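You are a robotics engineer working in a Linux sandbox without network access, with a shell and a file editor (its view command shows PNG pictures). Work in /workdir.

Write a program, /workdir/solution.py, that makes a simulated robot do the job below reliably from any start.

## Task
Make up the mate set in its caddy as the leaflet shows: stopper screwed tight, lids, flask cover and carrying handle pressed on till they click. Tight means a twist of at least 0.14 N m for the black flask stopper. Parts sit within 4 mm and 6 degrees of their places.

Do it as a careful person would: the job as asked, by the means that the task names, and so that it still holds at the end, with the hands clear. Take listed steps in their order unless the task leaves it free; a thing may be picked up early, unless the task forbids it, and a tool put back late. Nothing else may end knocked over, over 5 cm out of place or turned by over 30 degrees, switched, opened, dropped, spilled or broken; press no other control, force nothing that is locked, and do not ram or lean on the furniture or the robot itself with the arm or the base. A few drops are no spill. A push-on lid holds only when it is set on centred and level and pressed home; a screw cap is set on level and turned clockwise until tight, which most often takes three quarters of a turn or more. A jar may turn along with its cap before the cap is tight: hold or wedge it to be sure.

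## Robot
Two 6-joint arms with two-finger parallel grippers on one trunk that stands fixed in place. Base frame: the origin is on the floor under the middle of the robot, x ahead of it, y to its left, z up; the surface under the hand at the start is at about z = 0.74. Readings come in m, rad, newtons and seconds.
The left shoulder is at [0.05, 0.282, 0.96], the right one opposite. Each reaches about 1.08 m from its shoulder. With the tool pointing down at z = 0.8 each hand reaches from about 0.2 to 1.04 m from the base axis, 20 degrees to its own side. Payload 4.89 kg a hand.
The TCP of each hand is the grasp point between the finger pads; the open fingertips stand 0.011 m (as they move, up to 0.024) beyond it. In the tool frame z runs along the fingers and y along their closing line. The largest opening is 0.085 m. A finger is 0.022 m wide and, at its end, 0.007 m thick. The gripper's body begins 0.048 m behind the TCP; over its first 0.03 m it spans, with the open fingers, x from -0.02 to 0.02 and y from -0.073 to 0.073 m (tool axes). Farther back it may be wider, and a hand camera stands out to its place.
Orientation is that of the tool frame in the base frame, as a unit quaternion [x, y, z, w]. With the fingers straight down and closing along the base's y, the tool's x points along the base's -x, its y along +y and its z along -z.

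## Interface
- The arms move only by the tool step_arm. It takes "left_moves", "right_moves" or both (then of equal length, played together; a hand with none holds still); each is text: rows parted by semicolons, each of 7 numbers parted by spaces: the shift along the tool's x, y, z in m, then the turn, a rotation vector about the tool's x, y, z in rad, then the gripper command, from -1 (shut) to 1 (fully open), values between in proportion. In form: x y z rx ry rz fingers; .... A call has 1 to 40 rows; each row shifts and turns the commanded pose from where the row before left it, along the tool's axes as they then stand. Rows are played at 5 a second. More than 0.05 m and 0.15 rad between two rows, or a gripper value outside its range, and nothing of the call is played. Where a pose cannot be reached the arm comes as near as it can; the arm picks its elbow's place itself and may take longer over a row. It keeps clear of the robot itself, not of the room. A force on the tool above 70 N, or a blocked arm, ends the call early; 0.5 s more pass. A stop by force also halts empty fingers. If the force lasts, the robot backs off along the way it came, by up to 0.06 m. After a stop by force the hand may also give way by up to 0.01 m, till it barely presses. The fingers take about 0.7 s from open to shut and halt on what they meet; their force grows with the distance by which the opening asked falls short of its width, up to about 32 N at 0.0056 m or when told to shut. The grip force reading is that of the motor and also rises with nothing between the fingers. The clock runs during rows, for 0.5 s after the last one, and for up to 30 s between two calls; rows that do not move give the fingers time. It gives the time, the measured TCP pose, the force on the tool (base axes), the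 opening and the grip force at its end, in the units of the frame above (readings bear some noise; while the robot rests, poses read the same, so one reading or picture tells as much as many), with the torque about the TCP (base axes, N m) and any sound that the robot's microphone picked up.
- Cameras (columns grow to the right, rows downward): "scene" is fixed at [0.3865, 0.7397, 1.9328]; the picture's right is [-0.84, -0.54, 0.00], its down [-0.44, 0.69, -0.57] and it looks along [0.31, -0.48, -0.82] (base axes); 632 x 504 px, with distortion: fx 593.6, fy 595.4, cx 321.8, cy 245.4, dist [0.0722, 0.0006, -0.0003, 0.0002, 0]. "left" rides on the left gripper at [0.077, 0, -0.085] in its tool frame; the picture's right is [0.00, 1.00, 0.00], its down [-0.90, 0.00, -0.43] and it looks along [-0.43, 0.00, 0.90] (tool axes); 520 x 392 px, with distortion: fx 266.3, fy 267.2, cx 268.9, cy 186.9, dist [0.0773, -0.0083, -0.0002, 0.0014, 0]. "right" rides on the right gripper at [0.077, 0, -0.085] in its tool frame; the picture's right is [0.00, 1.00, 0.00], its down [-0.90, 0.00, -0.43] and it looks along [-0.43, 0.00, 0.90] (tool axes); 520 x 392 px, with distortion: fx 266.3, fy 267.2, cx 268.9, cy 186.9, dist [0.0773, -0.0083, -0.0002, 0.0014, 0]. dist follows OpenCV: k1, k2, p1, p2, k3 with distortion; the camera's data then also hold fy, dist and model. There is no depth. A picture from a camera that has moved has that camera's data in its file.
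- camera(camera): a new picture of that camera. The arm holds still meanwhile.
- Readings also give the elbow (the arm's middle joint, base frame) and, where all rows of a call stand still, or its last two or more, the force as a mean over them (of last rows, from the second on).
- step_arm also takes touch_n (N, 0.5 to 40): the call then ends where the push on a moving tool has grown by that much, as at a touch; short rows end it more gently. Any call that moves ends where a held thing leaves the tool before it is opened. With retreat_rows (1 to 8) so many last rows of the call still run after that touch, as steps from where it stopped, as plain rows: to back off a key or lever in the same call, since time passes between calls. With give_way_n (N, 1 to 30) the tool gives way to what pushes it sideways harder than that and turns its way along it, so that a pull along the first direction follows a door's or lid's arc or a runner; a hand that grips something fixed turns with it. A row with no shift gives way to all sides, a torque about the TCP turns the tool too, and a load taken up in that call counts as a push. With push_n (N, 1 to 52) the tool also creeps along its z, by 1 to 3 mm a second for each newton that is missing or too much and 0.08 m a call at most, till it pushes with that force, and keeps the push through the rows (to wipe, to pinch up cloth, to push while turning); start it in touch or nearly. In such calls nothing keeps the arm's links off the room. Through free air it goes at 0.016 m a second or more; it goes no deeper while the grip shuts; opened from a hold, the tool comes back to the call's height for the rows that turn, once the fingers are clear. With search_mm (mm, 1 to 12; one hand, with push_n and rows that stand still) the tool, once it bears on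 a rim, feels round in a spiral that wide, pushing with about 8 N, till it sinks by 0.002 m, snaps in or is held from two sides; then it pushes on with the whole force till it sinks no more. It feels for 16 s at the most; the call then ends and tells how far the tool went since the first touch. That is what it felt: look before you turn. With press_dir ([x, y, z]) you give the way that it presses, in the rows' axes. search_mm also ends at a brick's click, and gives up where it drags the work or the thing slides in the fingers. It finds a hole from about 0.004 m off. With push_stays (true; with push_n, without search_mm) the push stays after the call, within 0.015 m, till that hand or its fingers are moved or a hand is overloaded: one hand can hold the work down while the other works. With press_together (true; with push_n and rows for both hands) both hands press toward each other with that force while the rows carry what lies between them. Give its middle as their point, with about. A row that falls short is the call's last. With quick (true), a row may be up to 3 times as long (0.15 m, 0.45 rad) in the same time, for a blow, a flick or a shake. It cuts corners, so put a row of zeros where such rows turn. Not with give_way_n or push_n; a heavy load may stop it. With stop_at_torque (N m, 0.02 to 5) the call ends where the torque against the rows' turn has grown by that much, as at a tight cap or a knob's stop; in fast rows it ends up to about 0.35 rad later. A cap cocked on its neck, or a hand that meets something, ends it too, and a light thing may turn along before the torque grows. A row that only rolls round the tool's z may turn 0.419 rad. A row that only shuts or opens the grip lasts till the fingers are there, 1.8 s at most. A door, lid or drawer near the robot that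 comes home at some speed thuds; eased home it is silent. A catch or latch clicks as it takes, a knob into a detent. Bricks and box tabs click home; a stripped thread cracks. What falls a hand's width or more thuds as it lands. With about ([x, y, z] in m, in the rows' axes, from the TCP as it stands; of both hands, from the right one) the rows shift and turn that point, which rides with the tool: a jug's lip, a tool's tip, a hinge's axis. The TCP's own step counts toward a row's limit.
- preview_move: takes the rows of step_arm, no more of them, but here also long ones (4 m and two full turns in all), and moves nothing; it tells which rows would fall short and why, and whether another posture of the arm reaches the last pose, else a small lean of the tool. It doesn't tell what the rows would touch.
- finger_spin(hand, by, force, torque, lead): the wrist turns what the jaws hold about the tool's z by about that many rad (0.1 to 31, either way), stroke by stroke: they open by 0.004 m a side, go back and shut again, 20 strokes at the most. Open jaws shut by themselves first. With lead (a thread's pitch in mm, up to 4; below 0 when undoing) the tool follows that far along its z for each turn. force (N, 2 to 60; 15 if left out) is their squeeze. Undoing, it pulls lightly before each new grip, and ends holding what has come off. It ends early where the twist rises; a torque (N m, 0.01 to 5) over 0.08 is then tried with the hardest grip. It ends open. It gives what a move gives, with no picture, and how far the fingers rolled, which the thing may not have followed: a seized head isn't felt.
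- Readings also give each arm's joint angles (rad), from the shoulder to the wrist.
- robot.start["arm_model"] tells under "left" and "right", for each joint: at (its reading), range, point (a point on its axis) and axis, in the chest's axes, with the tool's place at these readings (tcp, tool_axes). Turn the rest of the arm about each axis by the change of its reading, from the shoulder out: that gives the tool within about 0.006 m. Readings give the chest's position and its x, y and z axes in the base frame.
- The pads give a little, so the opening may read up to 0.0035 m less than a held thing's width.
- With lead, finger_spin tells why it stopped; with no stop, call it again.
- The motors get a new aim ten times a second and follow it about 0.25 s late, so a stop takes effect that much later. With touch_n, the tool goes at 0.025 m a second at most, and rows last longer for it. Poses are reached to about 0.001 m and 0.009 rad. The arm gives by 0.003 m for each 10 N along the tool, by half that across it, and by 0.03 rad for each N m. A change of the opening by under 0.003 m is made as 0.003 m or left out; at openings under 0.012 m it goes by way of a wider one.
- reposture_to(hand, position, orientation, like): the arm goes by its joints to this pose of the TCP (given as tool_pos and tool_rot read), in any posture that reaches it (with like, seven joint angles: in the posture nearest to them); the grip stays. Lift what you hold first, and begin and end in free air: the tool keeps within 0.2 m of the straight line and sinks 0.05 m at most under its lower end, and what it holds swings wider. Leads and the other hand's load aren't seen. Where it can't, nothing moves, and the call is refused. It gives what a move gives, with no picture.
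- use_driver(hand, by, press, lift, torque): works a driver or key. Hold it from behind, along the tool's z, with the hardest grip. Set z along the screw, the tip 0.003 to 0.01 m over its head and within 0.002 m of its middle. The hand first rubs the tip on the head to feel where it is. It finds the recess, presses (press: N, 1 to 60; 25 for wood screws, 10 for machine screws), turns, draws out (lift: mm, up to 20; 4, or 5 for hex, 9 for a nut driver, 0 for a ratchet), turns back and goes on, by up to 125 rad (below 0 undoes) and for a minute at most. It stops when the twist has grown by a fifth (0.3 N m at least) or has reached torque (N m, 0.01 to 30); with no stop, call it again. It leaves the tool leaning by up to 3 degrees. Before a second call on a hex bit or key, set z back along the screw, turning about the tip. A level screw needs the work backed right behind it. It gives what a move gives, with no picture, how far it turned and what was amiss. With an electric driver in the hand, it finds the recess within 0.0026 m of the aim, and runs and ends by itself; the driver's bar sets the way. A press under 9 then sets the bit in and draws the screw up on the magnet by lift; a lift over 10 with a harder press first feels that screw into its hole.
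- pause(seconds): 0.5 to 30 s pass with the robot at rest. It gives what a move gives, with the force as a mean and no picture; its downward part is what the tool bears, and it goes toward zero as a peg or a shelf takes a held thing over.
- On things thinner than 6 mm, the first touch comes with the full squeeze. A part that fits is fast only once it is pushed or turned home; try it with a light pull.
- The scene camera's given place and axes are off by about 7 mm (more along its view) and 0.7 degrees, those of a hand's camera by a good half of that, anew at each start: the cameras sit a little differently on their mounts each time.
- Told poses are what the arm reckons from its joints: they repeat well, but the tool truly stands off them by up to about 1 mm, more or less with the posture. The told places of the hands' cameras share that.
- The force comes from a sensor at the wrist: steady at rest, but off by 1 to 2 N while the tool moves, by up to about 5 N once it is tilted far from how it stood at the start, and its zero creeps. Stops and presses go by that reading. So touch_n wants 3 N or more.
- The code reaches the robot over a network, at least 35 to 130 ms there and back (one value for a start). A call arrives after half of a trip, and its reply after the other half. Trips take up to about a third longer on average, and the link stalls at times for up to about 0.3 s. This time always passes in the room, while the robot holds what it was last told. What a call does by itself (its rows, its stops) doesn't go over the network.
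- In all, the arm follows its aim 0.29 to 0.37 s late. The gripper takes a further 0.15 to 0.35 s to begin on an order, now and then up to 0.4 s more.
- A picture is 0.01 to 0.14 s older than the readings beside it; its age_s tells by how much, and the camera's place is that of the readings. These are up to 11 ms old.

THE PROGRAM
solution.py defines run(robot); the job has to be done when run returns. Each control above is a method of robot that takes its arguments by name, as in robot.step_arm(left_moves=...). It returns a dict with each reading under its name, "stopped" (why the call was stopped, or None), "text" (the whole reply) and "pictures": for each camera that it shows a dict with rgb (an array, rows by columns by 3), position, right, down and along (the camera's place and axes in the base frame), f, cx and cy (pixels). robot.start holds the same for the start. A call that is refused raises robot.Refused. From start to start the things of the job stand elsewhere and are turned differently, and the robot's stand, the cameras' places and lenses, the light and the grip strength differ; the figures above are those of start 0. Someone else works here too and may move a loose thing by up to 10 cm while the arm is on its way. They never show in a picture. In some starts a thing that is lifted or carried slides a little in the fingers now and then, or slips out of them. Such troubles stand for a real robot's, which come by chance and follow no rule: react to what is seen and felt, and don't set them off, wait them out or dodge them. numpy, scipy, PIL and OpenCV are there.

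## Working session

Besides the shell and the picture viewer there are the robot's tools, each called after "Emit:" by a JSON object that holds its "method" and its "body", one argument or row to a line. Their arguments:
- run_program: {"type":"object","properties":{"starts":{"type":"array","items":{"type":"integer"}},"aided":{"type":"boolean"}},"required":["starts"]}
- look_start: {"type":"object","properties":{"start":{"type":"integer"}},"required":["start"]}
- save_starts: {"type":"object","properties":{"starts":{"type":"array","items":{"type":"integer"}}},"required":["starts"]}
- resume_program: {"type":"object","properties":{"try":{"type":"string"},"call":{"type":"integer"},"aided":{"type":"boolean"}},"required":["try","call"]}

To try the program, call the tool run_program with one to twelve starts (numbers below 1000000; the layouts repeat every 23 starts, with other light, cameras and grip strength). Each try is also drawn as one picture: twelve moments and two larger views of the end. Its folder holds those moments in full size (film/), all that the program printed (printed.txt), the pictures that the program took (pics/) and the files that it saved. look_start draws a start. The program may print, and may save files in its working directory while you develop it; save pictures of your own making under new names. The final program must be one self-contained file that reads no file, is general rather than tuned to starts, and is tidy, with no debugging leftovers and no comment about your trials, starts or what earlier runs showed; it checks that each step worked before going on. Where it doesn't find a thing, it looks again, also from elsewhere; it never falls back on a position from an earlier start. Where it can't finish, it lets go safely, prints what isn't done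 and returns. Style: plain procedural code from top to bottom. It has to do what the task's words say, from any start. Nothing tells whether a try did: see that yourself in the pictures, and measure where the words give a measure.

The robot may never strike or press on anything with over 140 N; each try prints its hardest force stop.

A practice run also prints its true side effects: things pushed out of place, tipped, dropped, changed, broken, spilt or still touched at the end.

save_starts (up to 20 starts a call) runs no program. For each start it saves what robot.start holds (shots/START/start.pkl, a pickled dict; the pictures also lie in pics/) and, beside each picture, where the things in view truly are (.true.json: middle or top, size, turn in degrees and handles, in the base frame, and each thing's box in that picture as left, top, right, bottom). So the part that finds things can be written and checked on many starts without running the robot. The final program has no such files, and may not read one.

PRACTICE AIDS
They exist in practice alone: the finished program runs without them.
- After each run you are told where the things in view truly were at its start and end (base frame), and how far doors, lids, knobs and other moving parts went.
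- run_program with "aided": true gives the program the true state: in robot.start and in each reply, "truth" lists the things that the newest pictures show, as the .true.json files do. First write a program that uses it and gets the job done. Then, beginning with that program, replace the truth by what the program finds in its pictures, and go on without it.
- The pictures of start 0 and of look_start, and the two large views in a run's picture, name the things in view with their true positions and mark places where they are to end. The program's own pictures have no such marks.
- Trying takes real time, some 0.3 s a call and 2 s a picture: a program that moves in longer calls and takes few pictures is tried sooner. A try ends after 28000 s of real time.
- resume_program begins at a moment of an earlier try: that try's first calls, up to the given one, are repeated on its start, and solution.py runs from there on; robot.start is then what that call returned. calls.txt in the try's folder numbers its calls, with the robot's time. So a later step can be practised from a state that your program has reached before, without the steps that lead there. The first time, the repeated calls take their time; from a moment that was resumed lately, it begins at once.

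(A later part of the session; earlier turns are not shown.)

View /workdir/v/sc0.png

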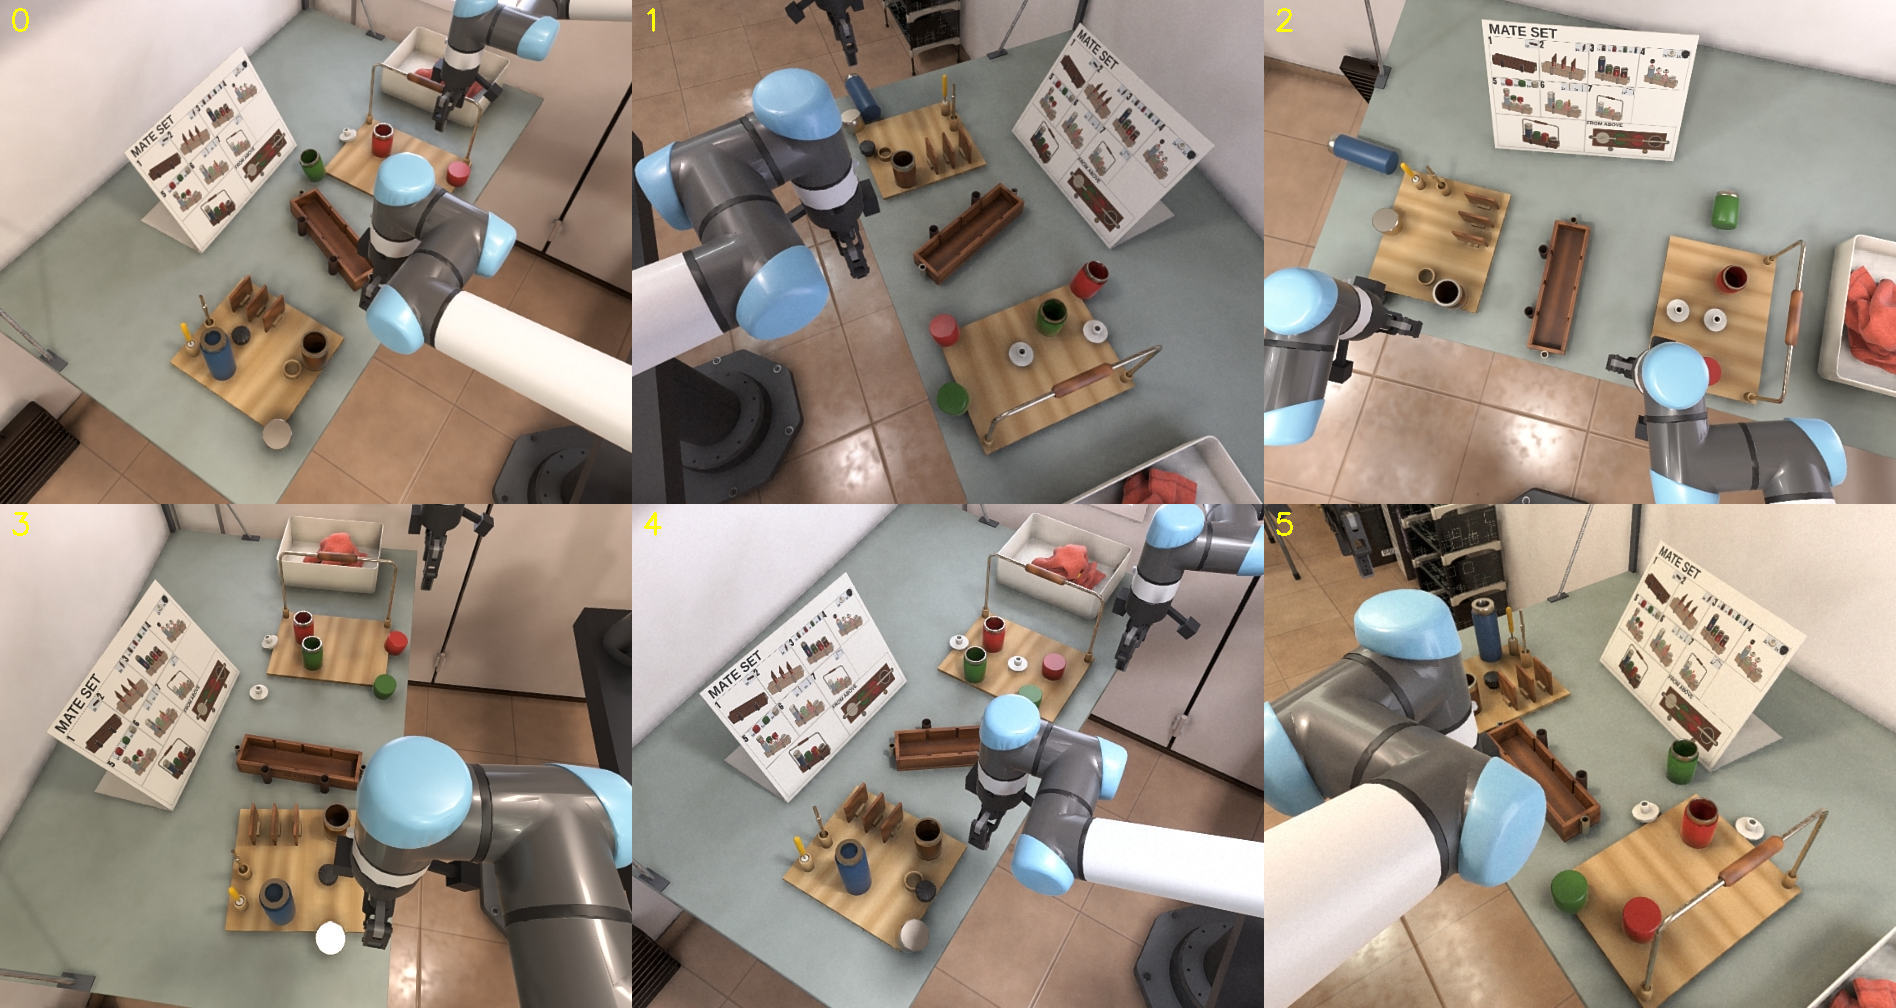

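View /workdir/v/sc1.png

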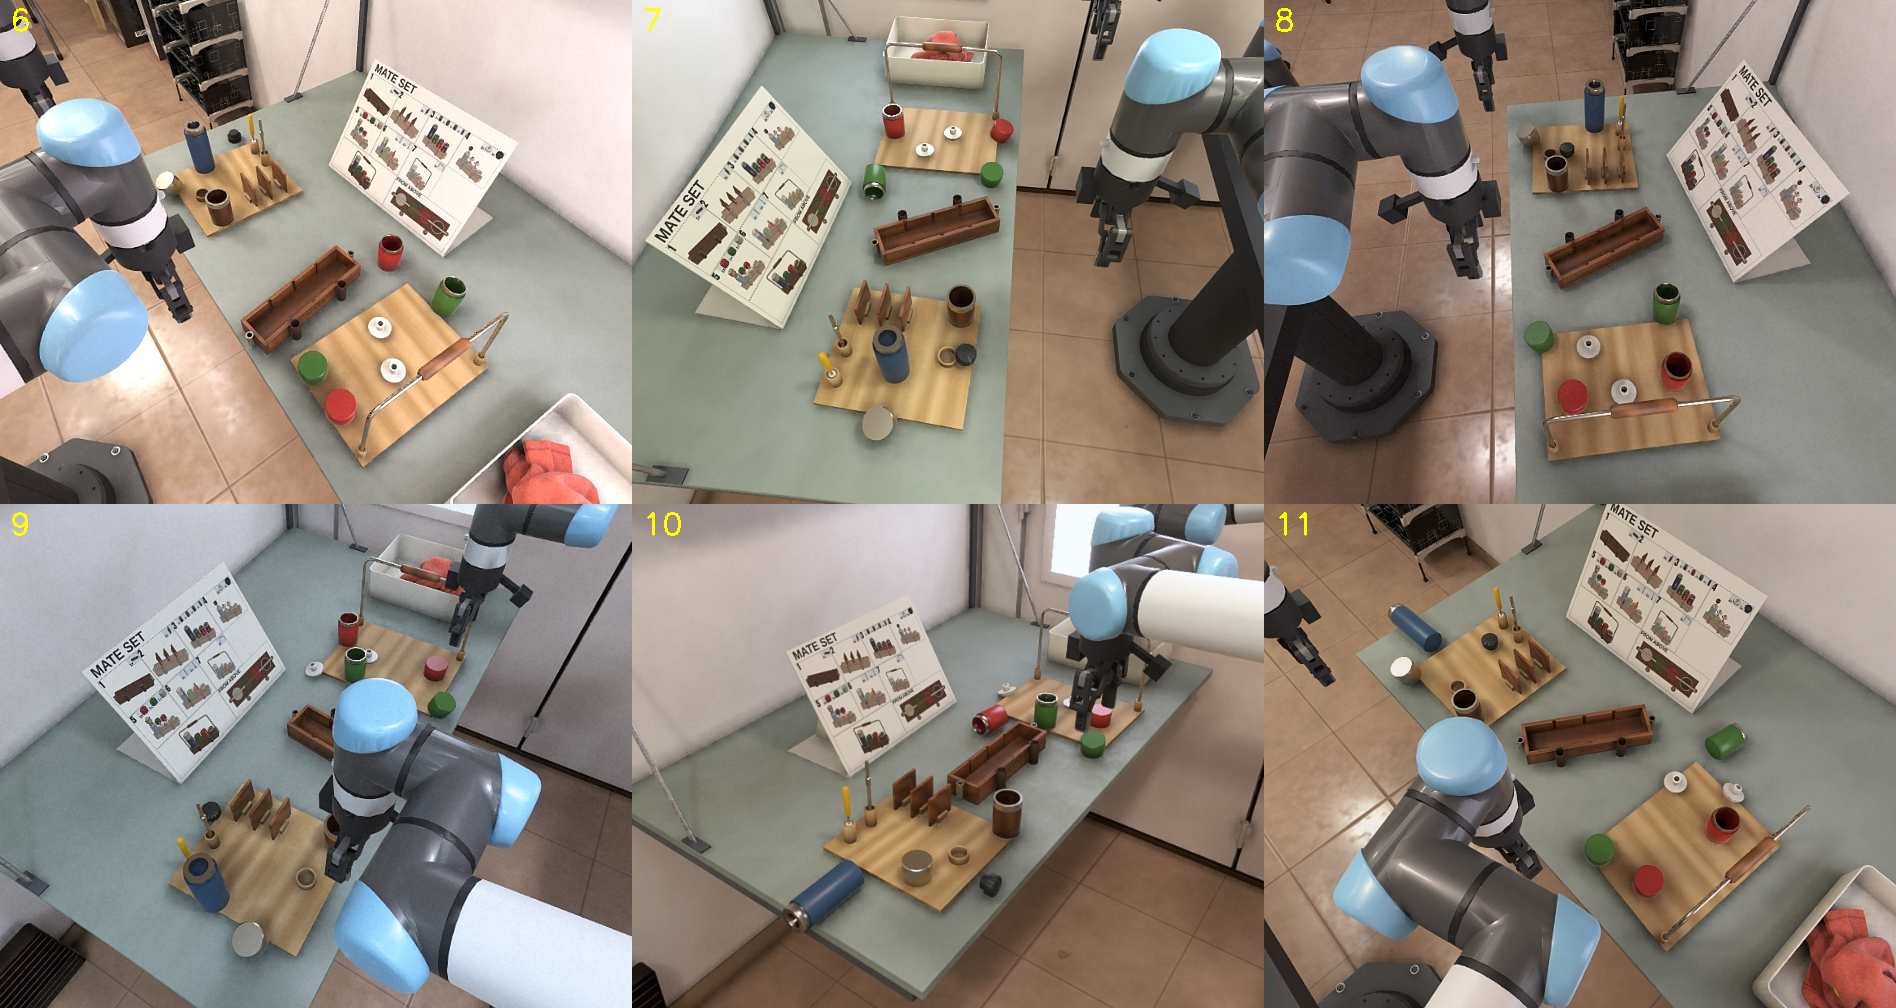

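View /workdir/v/sc2.png

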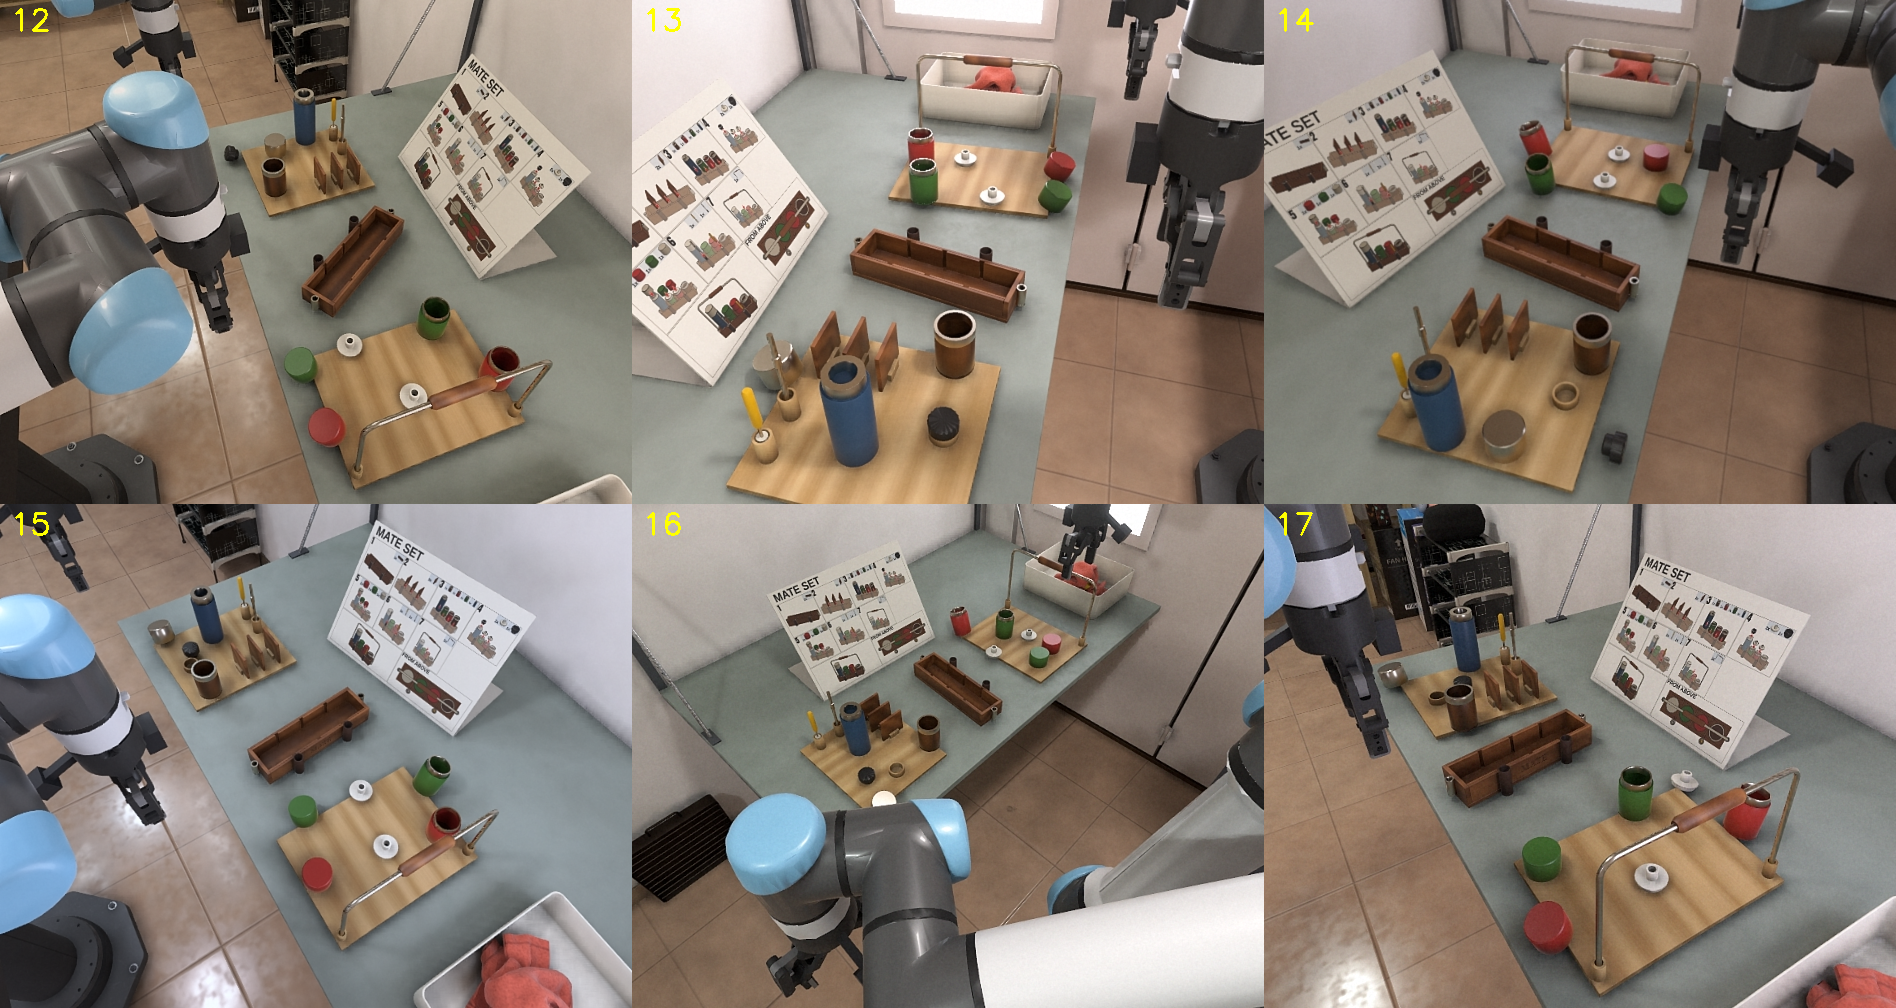

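View /workdir/v/sc3.png

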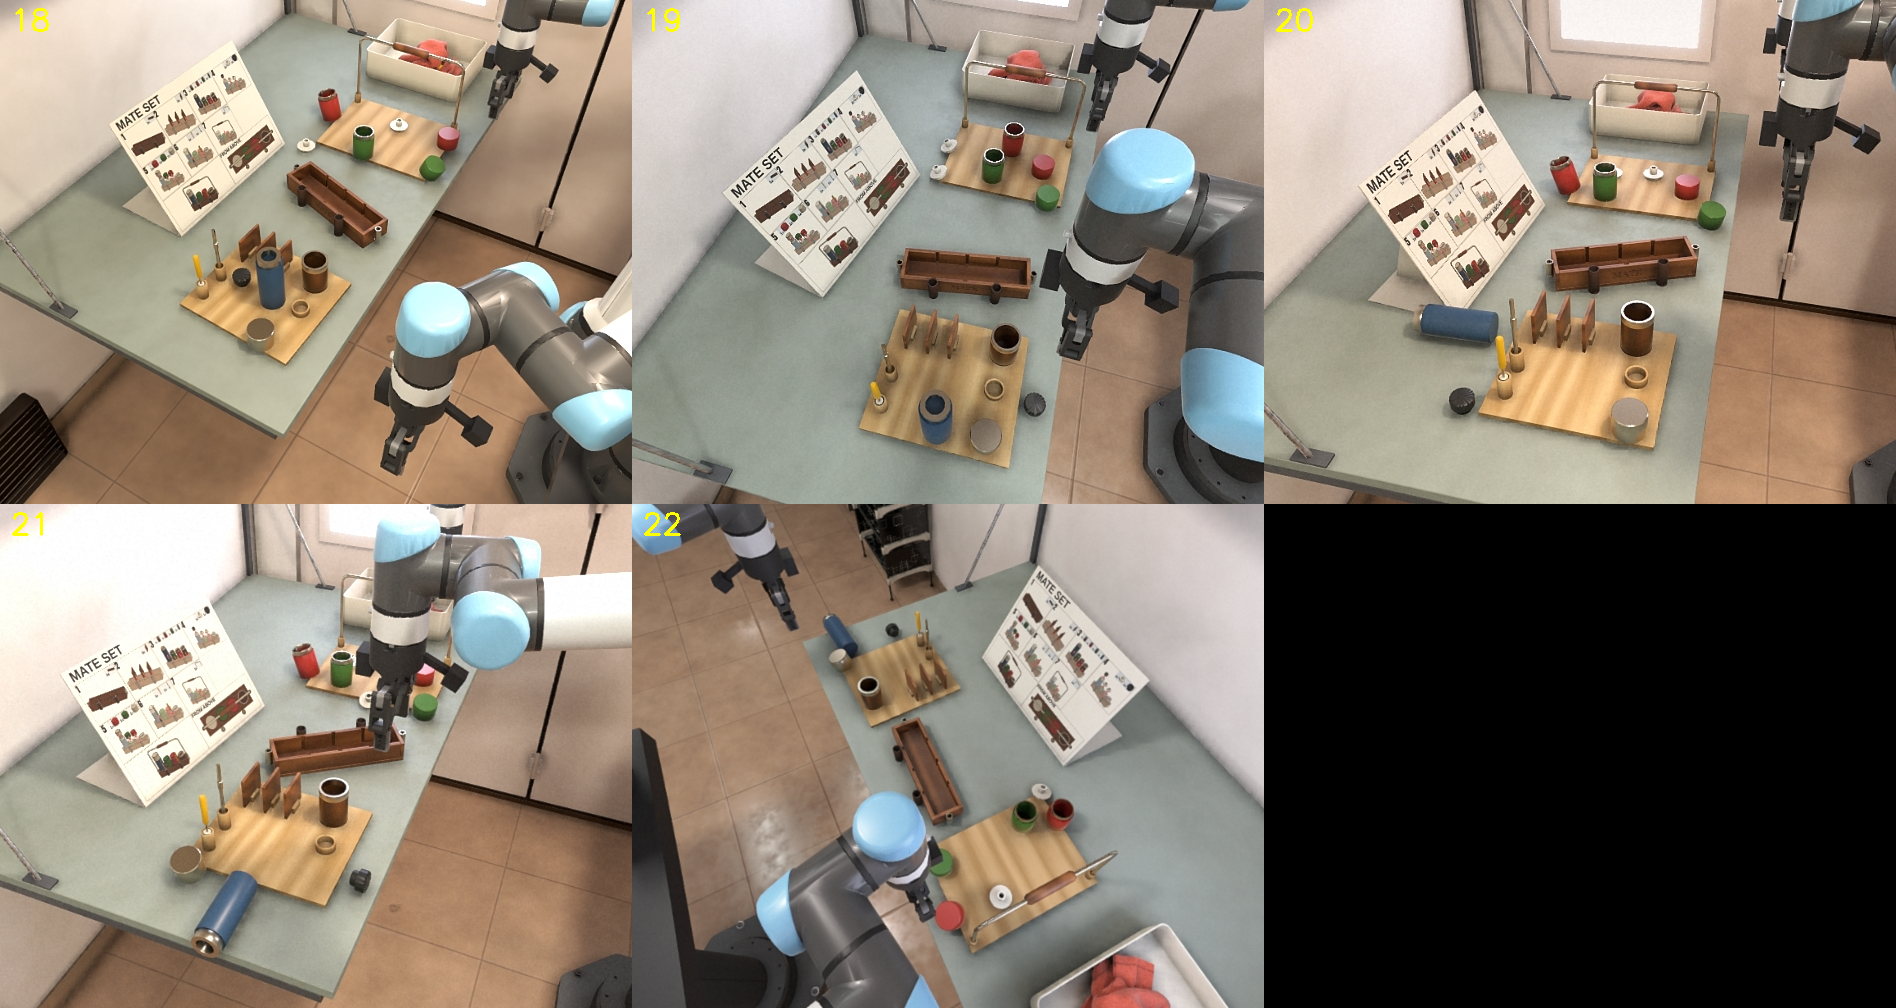

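```bash
cd /workdir; cat > tr.py <<'E'
import json,glob
def truth(i):
    d={}
    for c in ['scene','left','right']:
        for t in json.load(open(f'shots/{i}/pics/000_{c}.true.json'))['things']:
            d[(t['name'],tuple(t['centre']))]=t
    return list(d.values())
if __name__=='__main__':
    import collections
    by=collections.defaultdict(list)
    for i in range(23):
        for t in truth(i): by[t['name']].append((i,t))
    for n,l in by.items():
        print(n, set(tuple(t['size']) for i,t in l), set(k for i,t in l for k in t))
        print('  '+'; '.join(f"{i}:{t['centre'][0]*1000:.0f},{t['centre'][1]*1000:.0f},{t['centre'][2]*1000:.0f} y{t['yaw']:.0f}"+(f" T{t['tilt']}" if t['tilt'] else '') for i,t in l))
E
python3 tr.py
```

```text
mate caddy {(0.313, 0.101, 0.056)} {'centre', 'foot_top_z', 'size', 'box', 'yaw', 'tilt', 'name'}
  0:843,33,768 y157; 1:830,-40,768 y-159; 2:778,126,768 y-177; 3:849,25,768 y178; 4:824,124,768 y37; 5:778,148,768 y91; 6:774,-160,768 y9; 7:845,97,768 y27; 8:833,-42,768 y-158; 9:799,-63,768 y-7; 10:825,-52,768 y-91; 11:860,47,768 y-32; 12:840,91,768 y-146; 13:818,163,768 y-10; 14:826,131,768 y-13; 15:857,-86,768 y6; 16:822,-66,768 y-4; 17:795,7,768 y9; 18:822,60,768 y161; 19:846,21,768 y-170; 20:809,123,768 y-157; 21:820,75,768 y35; 22:751,135,768 y-93
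caddy divider {(0.006, 0.069, 0.066)} {'centre', 'foot_top_z', 'size', 'box', 'yaw', 'tilt', 'name'}
  0:830,280,784 y0; 0:875,280,784 y0; 0:920,280,784 y0; 1:830,180,784 y0; 1:875,180,784 y0; 1:920,180,784 y0; 2:830,330,784 y0; 2:875,330,784 y0; 2:920,330,784 y0; 3:826,176,784 y8; 3:871,182,784 y8; 3:916,188,784 y8; 4:828,378,784 y0; 4:873,379,784 y0; 4:918,379,784 y0; 5:830,380,784 y0; 5:875,380,784 y0; 5:920,380,784 y0; 6:829,187,784 y-1; 6:874,187,784 y-1; 6:919,186,784 y-1; 7:873,330,784 y-3; 7:918,328,784 y-3; 7:963,325,784 y-3; 8:825,189,784 y-3; 8:870,186,784 y-3; 8:915,184,784 y-3; 9:823,183,784 y2; 9:868,185,784 y2; 9:913,186,784 y2; 10:830,180,784 y0; 10:875,180,784 y0; 10:920,180,784 y0; 11:830,280,784 y0; 11:875,280,784 y0; 11:920,280,784 y0; 12:855,334,784 y1; 12:900,335,784 y1; 12:945,336,784 y1; 13:830,380,784 y0; 13:875,380,784 y0; 13:920,380,784 y0; 14:830,330,784 y0; 14:875,330,784 y0; 14:920,330,784 y0; 15:815,185,784 y2; 15:860,186,784 y2; 15:905,188,784 y2; 16:830,180,784 y0; 16:875,180,784 y0; 16:920,180,784 y0; 17:830,226,784 y0; 17:875,226,784 y0; 17:920,226,784 y0; 18:821,287,784 y-3; 18:866,284,784 y-3; 18:911,282,784 y-3; 19:832,174,784 y2; 19:877,176,784 y2; 19:922,177,784 y2; 20:830,330,784 y0; 20:875,330,784 y0; 20:920,330,784 y0; 21:830,280,784 y0; 21:875,280,784 y0; 21:920,280,784 y0; 22:833,378,784 y1; 22:878,379,784 y1; 22:923,379,784 y1
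slim blue flask {(0.056, 0.056, 0.142)} {'centre', 'foot_top_z', 'size', 'box', 'yaw', 'tilt', 'name'}
  0:855,430,822 y-90; 1:734,466,768 y-176 T90; 2:966,626,767 y175 T90; 3:827,341,822 y-168; 4:823,509,822 y-33; 5:878,557,822 y86; 6:785,365,822 y168; 7:875,444,822 y-179; 8:866,376,822 y0; 9:851,367,822 y-36; 10:853,481,767 y179 T90; 11:757,566,768 y-176 T90; 12:879,516,822 y-22; 13:830,499,822 y78; 14:870,504,822 y-79; 15:802,324,822 y-8; 16:854,270,822 y21; 17:846,409,822 y-168; 18:793,373,822 y82; 19:815,341,822 y-40; 20:1067,362,767 y93 T90; 21:821,568,767 y-178 T90; 22:720,666,767 y-175 T90
small wooden mate {(0.058, 0.058, 0.08)} {'centre', 'foot_top_z', 'size', 'box', 'yaw', 'tilt', 'name'}
  0:705,307,791 y-102; 1:751,161,791 y-135; 2:702,332,791 y-41; 3:743,162,791 y-82; 4:743,375,791 y-90; 5:746,410,791 y151; 6:736,168,791 y49; 7:762,316,791 y166; 8:742,166,791 y-18; 9:704,158,791 y-134; 10:702,133,791 y140; 11:705,272,791 y15; 12:746,357,791 y-49; 13:744,343,791 y45; 14:713,330,791 y-96; 15:720,165,791 y56; 16:735,137,791 y-104; 17:745,185,791 y-77; 18:736,289,791 y-93; 19:729,166,791 y173; 20:745,327,791 y-90; 21:745,277,791 y-90; 22:721,397,791 y90
steel mate straw {(0.014, 0.014, 0.15)} {'centre', 'foot_top_z', 'size', 'box', 'yaw', 'tilt', 'name'}
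  0:930,375,826 y-90; 1:930,275,826 y-90; 2:930,425,826 y-90; 3:912,284,826 y-82; 4:927,474,826 y-90; 5:930,475,826 y-90; 6:930,281,826 y-91; 7:979,419,826 y-93; 8:930,278,826 y-93; 9:920,281,826 y-88; 10:930,275,826 y-90; 11:930,375,826 y-90; 12:952,432,826 y-89; 13:930,475,826 y-90; 14:930,425,826 y-90; 15:911,283,826 y-88; 16:930,275,826 y-90; 17:930,321,826 y-90; 18:926,376,826 y-93; 19:929,273,826 y-88; 20:930,425,826 y-90; 21:930,375,826 y-90; 22:932,474,826 y-89
straw brush {(0.014, 0.014, 0.125)} {'centre', 'foot_top_z', 'size', 'box', 'yaw', 'tilt', 'name'}
  0:930,435,813 y-90; 1:930,335,814 y-90; 2:930,485,814 y-90; 3:904,343,813 y-82; 4:927,534,813 y-90; 5:930,535,813 y-90; 6:931,341,813 y-91; 7:982,479,813 y-93; 8:934,338,813 y-93; 9:918,341,813 y-88; 10:930,335,814 y-90; 11:930,435,814 y-90; 12:951,492,813 y-89; 13:930,535,813 y-90; 14:930,485,813 y-90; 15:909,343,813 y-88; 16:930,335,813 y-90; 17:930,381,813 y-90; 18:930,436,813 y-93; 19:927,333,813 y-88; 20:930,485,814 y-90; 21:930,435,814 y-90; 22:931,534,814 y-89
green yerba tin {(0.057, 0.057, 0.076)} {'centre', 'foot_top_z', 'size', 'box', 'yaw', 'tilt', 'name'}
  0:1004,-126,783 y135 T14; 1:895,-314,789 y2; 2:1036,-203,769 y94 T90; 3:871,-302,789 y83; 4:899,-78,789 y-5; 5:1003,9,778 y-87; 6:1020,-338,783 y-86 T13; 7:1017,-22,769 y9 T90; 8:942,-226,784 y135 T16; 9:895,-276,789 y85; 10:839,-267,789 y-108; 11:1076,-170,769 y-100 T90; 12:922,-123,789 y51; 13:910,-54,789 y-133; 14:944,-77,784 y123 T17; 15:1010,-313,784 y-131 T18; 16:892,-348,789 y87; 17:891,-208,789 y-122; 18:853,-162,789 y156; 19:861,-305,789 y175; 20:910,-145,789 y-90; 21:910,-195,789 y-90; 22:910,-95,789 y-90
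white pourer {(0.05, 0.05, 0.026)} {'centre', 'foot_top_z', 'size', 'box', 'yaw', 'tilt', 'name'}
  0:1001,-292,761 y1 T23; 0:819,-299,764 y-70; 1:812,-352,764 y-23; 1:974,-368,764 y-173; 2:791,-146,764 y-89; 2:791,-228,764 y135; 3:996,-185,753 y137; 3:1005,-360,760 y145 T20; 4:823,-161,764 y53; 4:984,-146,764 y-179; 5:883,-29,758 y-34 T16; 5:1012,-161,755 y-77 T5; 6:863,-303,764 y93; 6:825,-390,764 y-90; 7:911,-160,764 y-180; 7:844,-236,764 y139; 8:768,-291,764 y149; 8:825,-390,764 y-90; 9:894,-354,764 y-90; 9:999,-245,759 y-125 T17; 10:1006,-356,760 y-135 T22; 10:827,-392,764 y-91; 11:925,-158,764 y8; 11:1001,-257,762 y75 T30; 12:756,-107,764 y-61; 12:825,-240,764 y-90; 13:777,-80,764 y129; 13:864,-210,764 y-6; 14:817,-127,764 y-6; 14:813,-236,764 y-92; 15:874,-253,764 y140; 15:846,-380,764 y140; 16:852,-252,764 y-161; 16:825,-390,764 y-90; 17:1010,-198,758 y75 T16; 17:825,-340,764 y-90; 18:1005,-122,753 y12; 18:820,-313,764 y52; 19:1002,-379,761 y70 T25; 19:1001,-275,761 y-107 T26; 20:913,-240,764 y113; 20:815,-258,764 y101; 21:816,-137,760 y64 T21; 21:918,-288,764 y-166; 22:777,-222,764 y93; 22:995,-50,759 y-101 T19
red sugar tin {(0.057, 0.057, 0.076)} {'centre', 'foot_top_z', 'size', 'box', 'yaw', 'tilt', 'name'}
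  0:895,-296,789 y83; 1:1013,-270,784 y-162 T16; 2:879,-239,789 y-89; 3:910,-390,789 y-90; 4:910,-190,789 y-90; 5:923,-119,789 y101; 6:997,-175,778 y152; 7:1005,-228,789 y-109; 8:927,-371,789 y2; 9:976,-390,789 y-37; 10:945,-181,768 y169 T90; 11:911,-289,789 y-94; 12:982,-254,789 y119; 13:952,-174,789 y-139; 14:999,-197,785 y-141 T20; 15:956,-413,789 y178; 16:1010,-270,784 y-169 T19; 17:1021,-330,783 y-17 T13; 18:1018,-274,783 y-64 T14; 19:832,-414,789 y-93; 20:1011,-161,784 y-56 T18; 21:1012,-208,784 y-76 T17; 22:986,-128,789 y85
black flask stopper {(0.04, 0.04, 0.029)} {'centre', 'foot_top_z', 'size', 'yaw', 'tilt', 'name'}
  0:863,356,765 y-65; 1:692,281,765 y-46; 2:661,493,754 y21; 3:746,265,765 y87; 4:694,461,766 y-121 T4; 5:829,451,765 y-86; 6:915,435,754 y77 T180; 7:743,408,766 y-13 T4; 8:777,274,765 y-160; 9:967,230,754 y-179; 10:641,285,760 y-87 T90; 11:866,405,765 y17; 12:674,518,758 y-55 T62; 13:730,455,767 y180; 14:644,461,760 y-90 T90; 15:731,294,765 y28; 16:761,321,765 y-15; 17:794,313,765 y5; 18:877,365,765 y-65; 19:651,252,754 y-74; 20:990,520,754 y-82; 21:643,412,760 y86 T90; 22:873,616,760 y179 T90
steel flask cover {(0.057, 0.057, 0.04)} {'centre', 'foot_top_z', 'size', 'box', 'yaw', 'tilt', 'name'}
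  0:675,482,766 y125 T13; 1:684,389,766 y76 T14; 2:825,520,771 y24; 3:725,374,769 y97 T20; 4:669,547,769 y-62 T23; 5:731,548,771 y92; 6:673,340,769 y-166 T22; 7:882,549,767 y134 T15; 8:673,345,768 y-1 T20; 9:747,396,767 y54 T17; 10:763,338,771 y37; 11:667,471,766 y50 T14; 12:789,495,771 y-155; 13:979,415,767 y-63 T15; 14:785,495,771 y-165; 15:693,391,768 y-19 T20; 16:671,347,769 y-45 T21; 17:675,443,766 y-18 T12; 18:756,472,771 y70; 19:726,336,771 y-76; 20:722,505,771 y-128; 21:934,499,767 y1 T15; 22:688,568,768 y109 T17
green tin lid {(0.058, 0.058, 0.037)} {'centre', 'foot_top_z', 'size', 'box', 'yaw', 'tilt', 'name'}
  0:664,-148,764 y5 T13; 1:652,-381,765 y-138 T15; 2:671,-137,769 y140; 3:672,-236,764 y-173 T13; 4:744,-71,769 y-153; 5:677,-90,769 y8; 6:695,-299,769 y-92; 7:727,-84,764 y33 T13; 8:669,-260,765 y-124 T15; 9:659,-278,767 y-65 T19; 10:694,-233,765 y-72 T15; 11:701,-155,769 y34; 12:655,-117,765 y-49 T14; 13:656,-98,767 y167 T21; 14:668,-98,766 y178 T16; 15:745,-232,765 y-137 T15; 16:729,-314,769 y-78; 17:703,-233,769 y-84; 18:663,-181,768 y92 T22; 19:709,-253,769 y18; 20:659,-99,764 y64 T13; 21:681,-145,765 y136 T15; 22:689,-99,769 y73
red tin lid {(0.058, 0.058, 0.037)} {'centre', 'foot_top_z', 'size', 'box', 'yaw', 'tilt', 'name'}
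  0:680,-315,769 y-91; 1:688,-248,766 y-79 T17; 2:680,-226,769 y-166; 3:653,-393,765 y-110 T16; 4:740,-190,769 y180; 5:740,-190,769 y180; 6:695,-390,769 y-101; 7:711,-251,767 y135 T21; 8:726,-391,769 y-59; 9:719,-386,769 y48; 10:736,-356,769 y152; 11:727,-264,769 y72; 12:661,-241,767 y112 T20; 13:661,-212,767 y90 T20; 14:728,-232,769 y178; 15:700,-359,769 y21; 16:740,-390,769 y180; 17:657,-338,766 y-101 T18; 18:675,-311,769 y96; 19:738,-356,769 y-38; 20:726,-198,769 y134; 21:723,-278,769 y153; 22:661,-207,767 y97 T21
```

```bash
cd /workdir; mkdir -p dev; cat > dev/base.py <<'E'
import numpy as np, cv2, pickle, time
from scipy.spatial.transform import Rotation as Rot

def unit(v):
    v=np.asarray(v,float); return v/np.linalg.norm(v)
def rotv(v): return Rot.from_rotvec(v).as_matrix()
def Rz(a): return rotv([0,0,a])
DOWN=np.diag([-1.,1.,-1.])
CAM_AT=np.array([0.077,0,-0.085])
CAM_R=np.array([[0,1,0],[-0.903,0,-0.4296],[-0.4296,0,0.903]]).T
S={}
def init(robot):
    S['robot']=robot; S['r']=robot.start; S['cmd']={}; S['grip']={}
    for h in ('left','right'):
        S['cmd'][h]=pose(h); S['grip'][h]=1.0 if robot.start[h+'_gripper_width']>0.08 else -1.0
def pose(h):
    r=S['r']; return np.array(r[h+'_tool_pos']),Rot.from_quat(r[h+'_tool_rot']).as_matrix()
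def rows_to(p0,R0,p1,R1,g,dl=0.045,da=0.14):
    w=Rot.from_matrix(R0.T@R1).as_rotvec()
    n=max(1,int(np.ceil(max(np.linalg.norm(p1-p0)/dl,np.linalg.norm(w)/da))))
    rows=[]
    for i in range(n):
        R=R0@rotv(w*i/n)
        rows.append(list(R.T@(p1-p0)/n)+list(w/n)+[g])
    return rows
def txt(rows): return '; '.join(' '.join('%.6f'%v for v in r) for r in rows)
def step(h,rows,**kw):
    r=S['robot'].step_arm(**{h+'_moves':txt(rows)},**kw); S['r']=r
    if r['stopped']: print('STOP',r['stopped'])
    return r
def go(h,p,R=None,g=None,dl=0.045,da=0.14,**kw):
    p0,R0=pose(h)
    if R is None: R=R0
    if g is None: g=S['grip'][h]
    S['grip'][h]=g
    rows=rows_to(p0,R0,np.array(p,float),R,g,dl,da)
    for i in range(0,len(rows),40): r=step(h,rows[i:i+40],**kw)
    p1,R1=pose(h)
    print(h,'go',np.round(p,4),'err',np.round((p1-p)*1000,1),'%.3f'%Rot.from_matrix(R1.T@R).magnitude(),r[h+'_joint angles'],'t',r['t'])
    return r
def cam_pose(c,target,up=(1,0,0)):
    z=unit(np.array(target)-c); y=unit(np.array(up)-z*(z@up)); x=np.cross(y,z)
    R=np.column_stack([x,y,z])@CAM_R.T
    return np.array(c)-R@CAM_AT,R
def pic(c):
    r=S['robot'].camera(camera=c); return r['pictures'][c]
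E
python3 - <<'E'
import pickle,numpy as np,cv2
s=pickle.load(open('/workdir/shots/0/start.pkl','rb'))
p=s['pictures']['scene']
def ray(u,v):
    K=np.array([[p['f'],0,p['cx']],[0,p['fy'],p['cy']],[0,0,1]])
    x,y=cv2.undistortPoints(np.array([[[u,v]]],float),K,p['dist'])[0,0]
    return x*p['right']+y*p['down']+p['along']
for uv in [(203,251),(297,147),(141,224)]:
    d=ray(*uv); print(p['position']+d*(0.74-p['position'][2])/d[2])
for z in (0.9,0.95,1.0):
  for uv in [(125,152),(244,47)]:
    d=ray(*uv); print(p['position']+d*(z-p['position'][2])/d[2])
E
```

```text
[1.07214603 0.20845909 0.74      ]
[ 1.07554393 -0.20304019  0.74      ]
[1.25346735 0.22822902 0.74      ]
[1.31351898 0.15845371 0.9       ]
[ 1.31450568 -0.30754287  0.9       ]
[1.26864006 0.18659306 0.95      ]
[ 1.26957899 -0.25684366  0.95      ]
[1.22376114 0.2147324  1.        ]
[ 1.2246523  -0.20614446  1.        ]
```

```bash
cd /workdir; cat dev/base.py > solution.py; cat >> solution.py <<'E'
def run(robot):
    init(robot)
    n=np.array([-0.866,0,0.5]); up=np.array([0.5,0,0.866]); o=np.array([1.074,0,0.74])
    go('right',[0.6,-0.45,1.08],DOWN)
    go('left',[0.7,0.2,1.08],DOWN)
    out=[]
    for s,d,ys in ((0.24,0.15,(0.14,0.045,-0.045,-0.14)),(0.16,0.15,(-0.14,-0.045,0.045,0.14)),(0.09,0.16,(0.11,-0.11))):
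        for y in ys:
            t=o+up*s+[0,y,0]
            p,R=cam_pose(t+n*d,t)
            go('left',p,R,touch_n=10) if False else go('left',p,R)
            out.append(pic('left'))
    t=o+up*0.16
    p,R=cam_pose(t+n*0.27,t); go('left',p,R); out.append(pic('left'))
    pickle.dump(out,open('leaf.pkl','wb'))
E
```

```text
(no output)
```

Emit:
{"method": "run_program", "body": {
  "starts": [0]
}}

```text
start 0: the program ran to its end; ended at 15 s after 24 calls; force stops 0; side effects: none; picture: runs/003_start0/film.png
truly, at the start (base frame, m): mate caddy middle [0.843, 0.033, 0.768], turned 157.0 degrees; caddy divider middle [0.83, 0.28, 0.784], turned 0.0 degrees; caddy divider middle [0.875, 0.28, 0.784], turned 0.0 degrees; caddy divider middle [0.92, 0.28, 0.784], turned 0.0 degrees; slim blue flask middle [0.855, 0.43, 0.822], turned -90.0 degrees; small wooden mate middle [0.705, 0.307, 0.791], turned -102.0 degrees; steel mate straw middle [0.93, 0.375, 0.826], turned -90.0 degrees; straw brush middle [0.93, 0.435, 0.813], turned -90.0 degrees; green yerba tin middle [1.004, -0.126, 0.783], turned 135.0 degrees; white pourer middle [1.001, -0.292, 0.761], turned 1.0 degrees; red sugar tin middle [0.895, -0.296, 0.789], turned 83.0 degrees; white pourer middle [0.819, -0.299, 0.764], turned -70.0 degrees; black flask stopper middle [0.863, 0.356, 0.765], turned -65.0 degrees; steel flask cover middle [0.675, 0.482, 0.766], turned 125.0 degrees; green tin lid middle [0.664, -0.148, 0.764], turned 5.0 degrees; red tin lid middle [0.68, -0.315, 0.769], turned -91.0 degrees
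truly, at the end (base frame, m): mate caddy middle [0.843, 0.033, 0.768], turned 157.0 degrees; caddy divider middle [0.83, 0.28, 0.784], turned 0.0 degrees; caddy divider middle [0.875, 0.28, 0.784], turned 0.0 degrees; caddy divider middle [0.92, 0.28, 0.784], turned 0.0 degrees; slim blue flask middle [0.855, 0.43, 0.822], turned -90.0 degrees; small wooden mate middle [0.705, 0.307, 0.791], turned -102.0 degrees; steel mate straw middle [0.93, 0.375, 0.826], turned -90.0 degrees; straw brush middle [0.93, 0.435, 0.813], turned -90.0 degrees; green yerba tin middle [1.004, -0.126, 0.783], turned 135.0 degrees; white pourer middle [1.001, -0.292, 0.761], turned 1.0 degrees; red sugar tin middle [0.895, -0.296, 0.789], turned 83.0 degrees; white pourer middle [0.819, -0.299, 0.764], turned -70.0 degrees; black flask stopper middle [0.863, 0.356, 0.765], turned -65.0 degrees; steel flask cover middle [0.675, 0.482, 0.766], turned 125.0 degrees; green tin lid middle [0.664, -0.148, 0.764], turned 5.0 degrees; red tin lid middle [0.68, -0.315, 0.769], turned -91.0 degrees
right go [ 0.6  -0.45  1.08] err [0.3 0.1 0.2] 0.003 [-0.305, 0.086, 0.0, 1.641, 1.728, 1.569, -0.305] t 1.9
left go [0.7  0.2  1.08] err [-0.7  0.2  0.4] 0.006 [0.133, 0.419, 0.0, 1.218, 1.632, 1.573, 0.127] t 3.2
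left go [1.1757 0.14   0.9965] err [-185.7   26.    32. ] 0.229 [0.14, 1.232, 0.0, 0.038, 1.642, 1.62, 0.134] t 5.3
left go [1.1757 0.045  0.9965] err [-183.8  119.    31.7] 0.219 [0.143, 1.243, 0.0, 0.023, 1.646, 1.627, 0.134] t 6.3
left go [ 1.1757 -0.045   0.9965] err [-182.6  207.3   30.8] 0.213 [0.143, 1.241, 0.0, 0.031, 1.658, 1.621, 0.138] t 7.3
left go [ 1.1757 -0.14    0.9965] err [-181.8  299.    30. ] 0.206 [0.148, 1.248, 0.0, 0.019, 1.662, 1.628, 0.14] t 8.3
left go [ 1.1357 -0.14    0.9272] err [-140.6  295.1   97.1] 0.203 [0.15, 1.253, 0.0, 0.019, 1.672, 1.623, 0.145] t 9.3
left go [ 1.1357 -0.045   0.9272] err [-139.1  195.8   95. ] 0.192 [0.157, 1.257, 0.0, 0.019, 1.684, 1.63, 0.148] t 10.3
left go [1.1357 0.045  0.9272] err [-137.   103.    92.4] 0.182 [0.161, 1.262, 0.0, 0.023, 1.7, 1.632, 0.15] t 11.3
left go [1.1357 0.14   0.9272] err [-131.     9.    85.5] 0.168 [0.157, 1.274, 0.0, 0.023, 1.728, 1.63, 0.148] t 12.3
left go [1.0921 0.11   0.8716] err [-77.9  33.9 123.2] 0.143 [0.162, 1.3, 0.0, 0.03, 1.785, 1.639, 0.15] t 13.3
left go [ 1.0921 -0.11    0.8716] err [-76.6 246.4 118.8] 0.133 [0.169, 1.295, 0.0, 0.059, 1.82, 1.637, 0.15] t 14.3
left go [1.0318 0.     0.9872] err [-16.4 125.2   2.3] 0.119 [0.183, 1.314, 0.0, 0.026, 1.82, 1.642, 0.161] t 15.3
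```

```bash
cd /workdir; ls runs/003_start0 runs/003_start0/*/; cat runs/003_start0/calls.txt | cut -c1-200 | head -5; cat >> dev/base.py <<'E'

UPPER,FORE,SIDE,WRIST,HAND=0.425,0.3922,0.1333,0.0997,0.242
def ik(h,p,R):
    """joint angles in the working posture, and how far the wrist is from full stretch"""
    s=1.0 if h=='left' else -1.0
    c=np.array(p)-R[:,2]*HAND-[0.06,0.42*s,0.96]
    r=np.hypot(c[0],c[1])
    if r<SIDE+0.05: return None
    head=np.arctan2(c[1],c[0])+s*np.arcsin(SIDE/r)
    f=np.array([np.cos(head),np.sin(head),0]); l=np.array([-f[1],f[0],0])
    z=R[:,2]
    a=np.cross(z,l); n=np.linalg.norm(a)
    if n<0.15: return None
    a=a/n
    w=c-a*WRIST
    u,v=w@f,w[2]
    d=np.hypot(u,v)
    slack=UPPER+FORE-d
    e=np.arccos(np.clip((d*d-UPPER**2-FORE**2)/(2*UPPER*FORE),-1,1))
    sh=np.arctan2(u,v)-np.arctan2(FORE*np.sin(e),UPPER+FORE*np.cos(e))
    pitch=np.arctan2(a[2],a@f)
    w2=np.arccos(np.clip(-s*(z@l),-1,1))
    w3=s*np.arctan2(R[:,1]@a,-R[:,0]@a)
    return np.array([-s*head,sh,e,sh+e+pitch,w2,w3]),slack
E
python3 - <<'E'
import sys; sys.path.insert(0,'/workdir/dev')
from base import *
for i in (0,16,18,5):
    s=pickle.load(open(f'/workdir/shots/{i}/start.pkl','rb'))
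    for h in ('left','right'):
        print(ik(h,s[h+'_tool_pos'],Rot.from_quat(s[h+'_tool_rot']).as_matrix()),s[h+'_joint angles'])
    m=s['arm_model']['left']; P=np.array(m['point']); A=np.array(m['axis'])
    d=P[3]-P[1]; d-=A[1]*(d@A[1]); e=P[4]-P[3]; e-=A[1]*(e@A[1]); print(np.linalg.norm(d),np.linalg.norm(e),(P[5]-P[0])@A[1],(P[6]-P[5])@A[5],(m['tcp']-P[5])@A[6])
E
```

```text
runs/003_start0:
calls.txt
film
film.png
leaf.pkl
pics
printed.txt
solution.py

runs/003_start0/film/:
00_0s.png
01_0s.png
02_5s.png
03_5s.png
04_5s.png
05_5s.png
06_11s.png
07_11s.png
08_11s.png
09_11s.png
10_15s.png
11_15s.png

runs/003_start0/pics/:
000_left.json
000_left.png
000_right.json
000_right.png
000_scene.json
000_scene.png
005_left.json
005_left.png
007_left.json
007_left.png
009_left.json
009_left.png
011_left.json
011_left.png
013_left.json
013_left.png
015_left.json
015_left.png
018_left.json
018_left.png
020_left.json
020_left.png
022_left.json
022_left.png
024_left.json
024_left.png
026_left.json
026_left.png
1 1.9 s step_arm
2 3.2 s step_arm
3 5.3 s step_arm
4 5.4 s camera
5 6.3 s step_arm
(array([ 0.07399991,  0.14514237,  1.63715293,  1.78030049,  1.57065245,
       -0.06999977]), np.float64(0.25832544415499825)) [0.072, 0.145, 0.0, 1.637, 1.78, 1.571, 0.07]
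(array([ 0.03245792,  0.45911246,  1.39434572,  1.85345818,  1.57079633,
       -0.03445792]), np.float64(0.1903312650591622)) [0.031, 0.459, 0.0, 1.395, 1.854, 1.571, 0.033]
0.4250030134984299 0.3920310430735791 -0.13400661999999997 0.09995079999999998 -0.24201204999999998
(array([-0.90543502, -0.30890215,  2.0827322 ,  1.77383005,  1.57079633,
        0.90543502]), np.float64(0.4035101882810188)) [-0.908, -0.311, 0.0, 2.084, 1.773, 1.571, -0.908]
(array([ 0.00390053,  0.23686674,  1.4272141 ,  1.66408084,  1.57079633,
       -0.00590053]), np.float64(0.19901916142301523)) [0.003, 0.237, 0.0, 1.428, 1.663, 1.571, 0.003]
0.424990291862337 0.39207042700561157 -0.13398451999999997 0.09999071999999998 -0.24206930000000002
(array([-0.99936792, -0.26936698,  2.1451615 ,  1.87579452,  1.57079633,
        0.99736792]), np.float64(0.425632290204181)) [-1.002, -0.271, 0.0, 2.147, 1.876, 1.571, -1.0]
(array([ 0.2130706 ,  0.09603403,  1.82155074,  1.91716771,  1.57275235,
       -0.20707103]), np.float64(0.3154778409987442)) [0.211, 0.096, 0.0, 1.822, 1.918, 1.573, 0.208]
0.42499681347903095 0.39197078965335796 -0.13401379 0.09999408999999992 -0.24210993
(array([-0.32862362,  0.17043566,  1.50953024,  1.68185823,  1.57014895,
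        0.33062301]), np.float64(0.22150096588482004)) [-0.33, 0.169, 0.0, 1.51, 1.681, 1.571, -0.333]
(array([ 0.41779312,  0.32073657,  1.5835683 ,  1.90694535,  1.56978248,
       -0.41979446]), np.float64(0.24257998245069679)) [0.417, 0.321, 0.0, 1.583, 1.906, 1.569, 0.417]
0.42499413415238124 0.39203507494240736 -0.13392756 0.09997441 -0.24200418999999998
```

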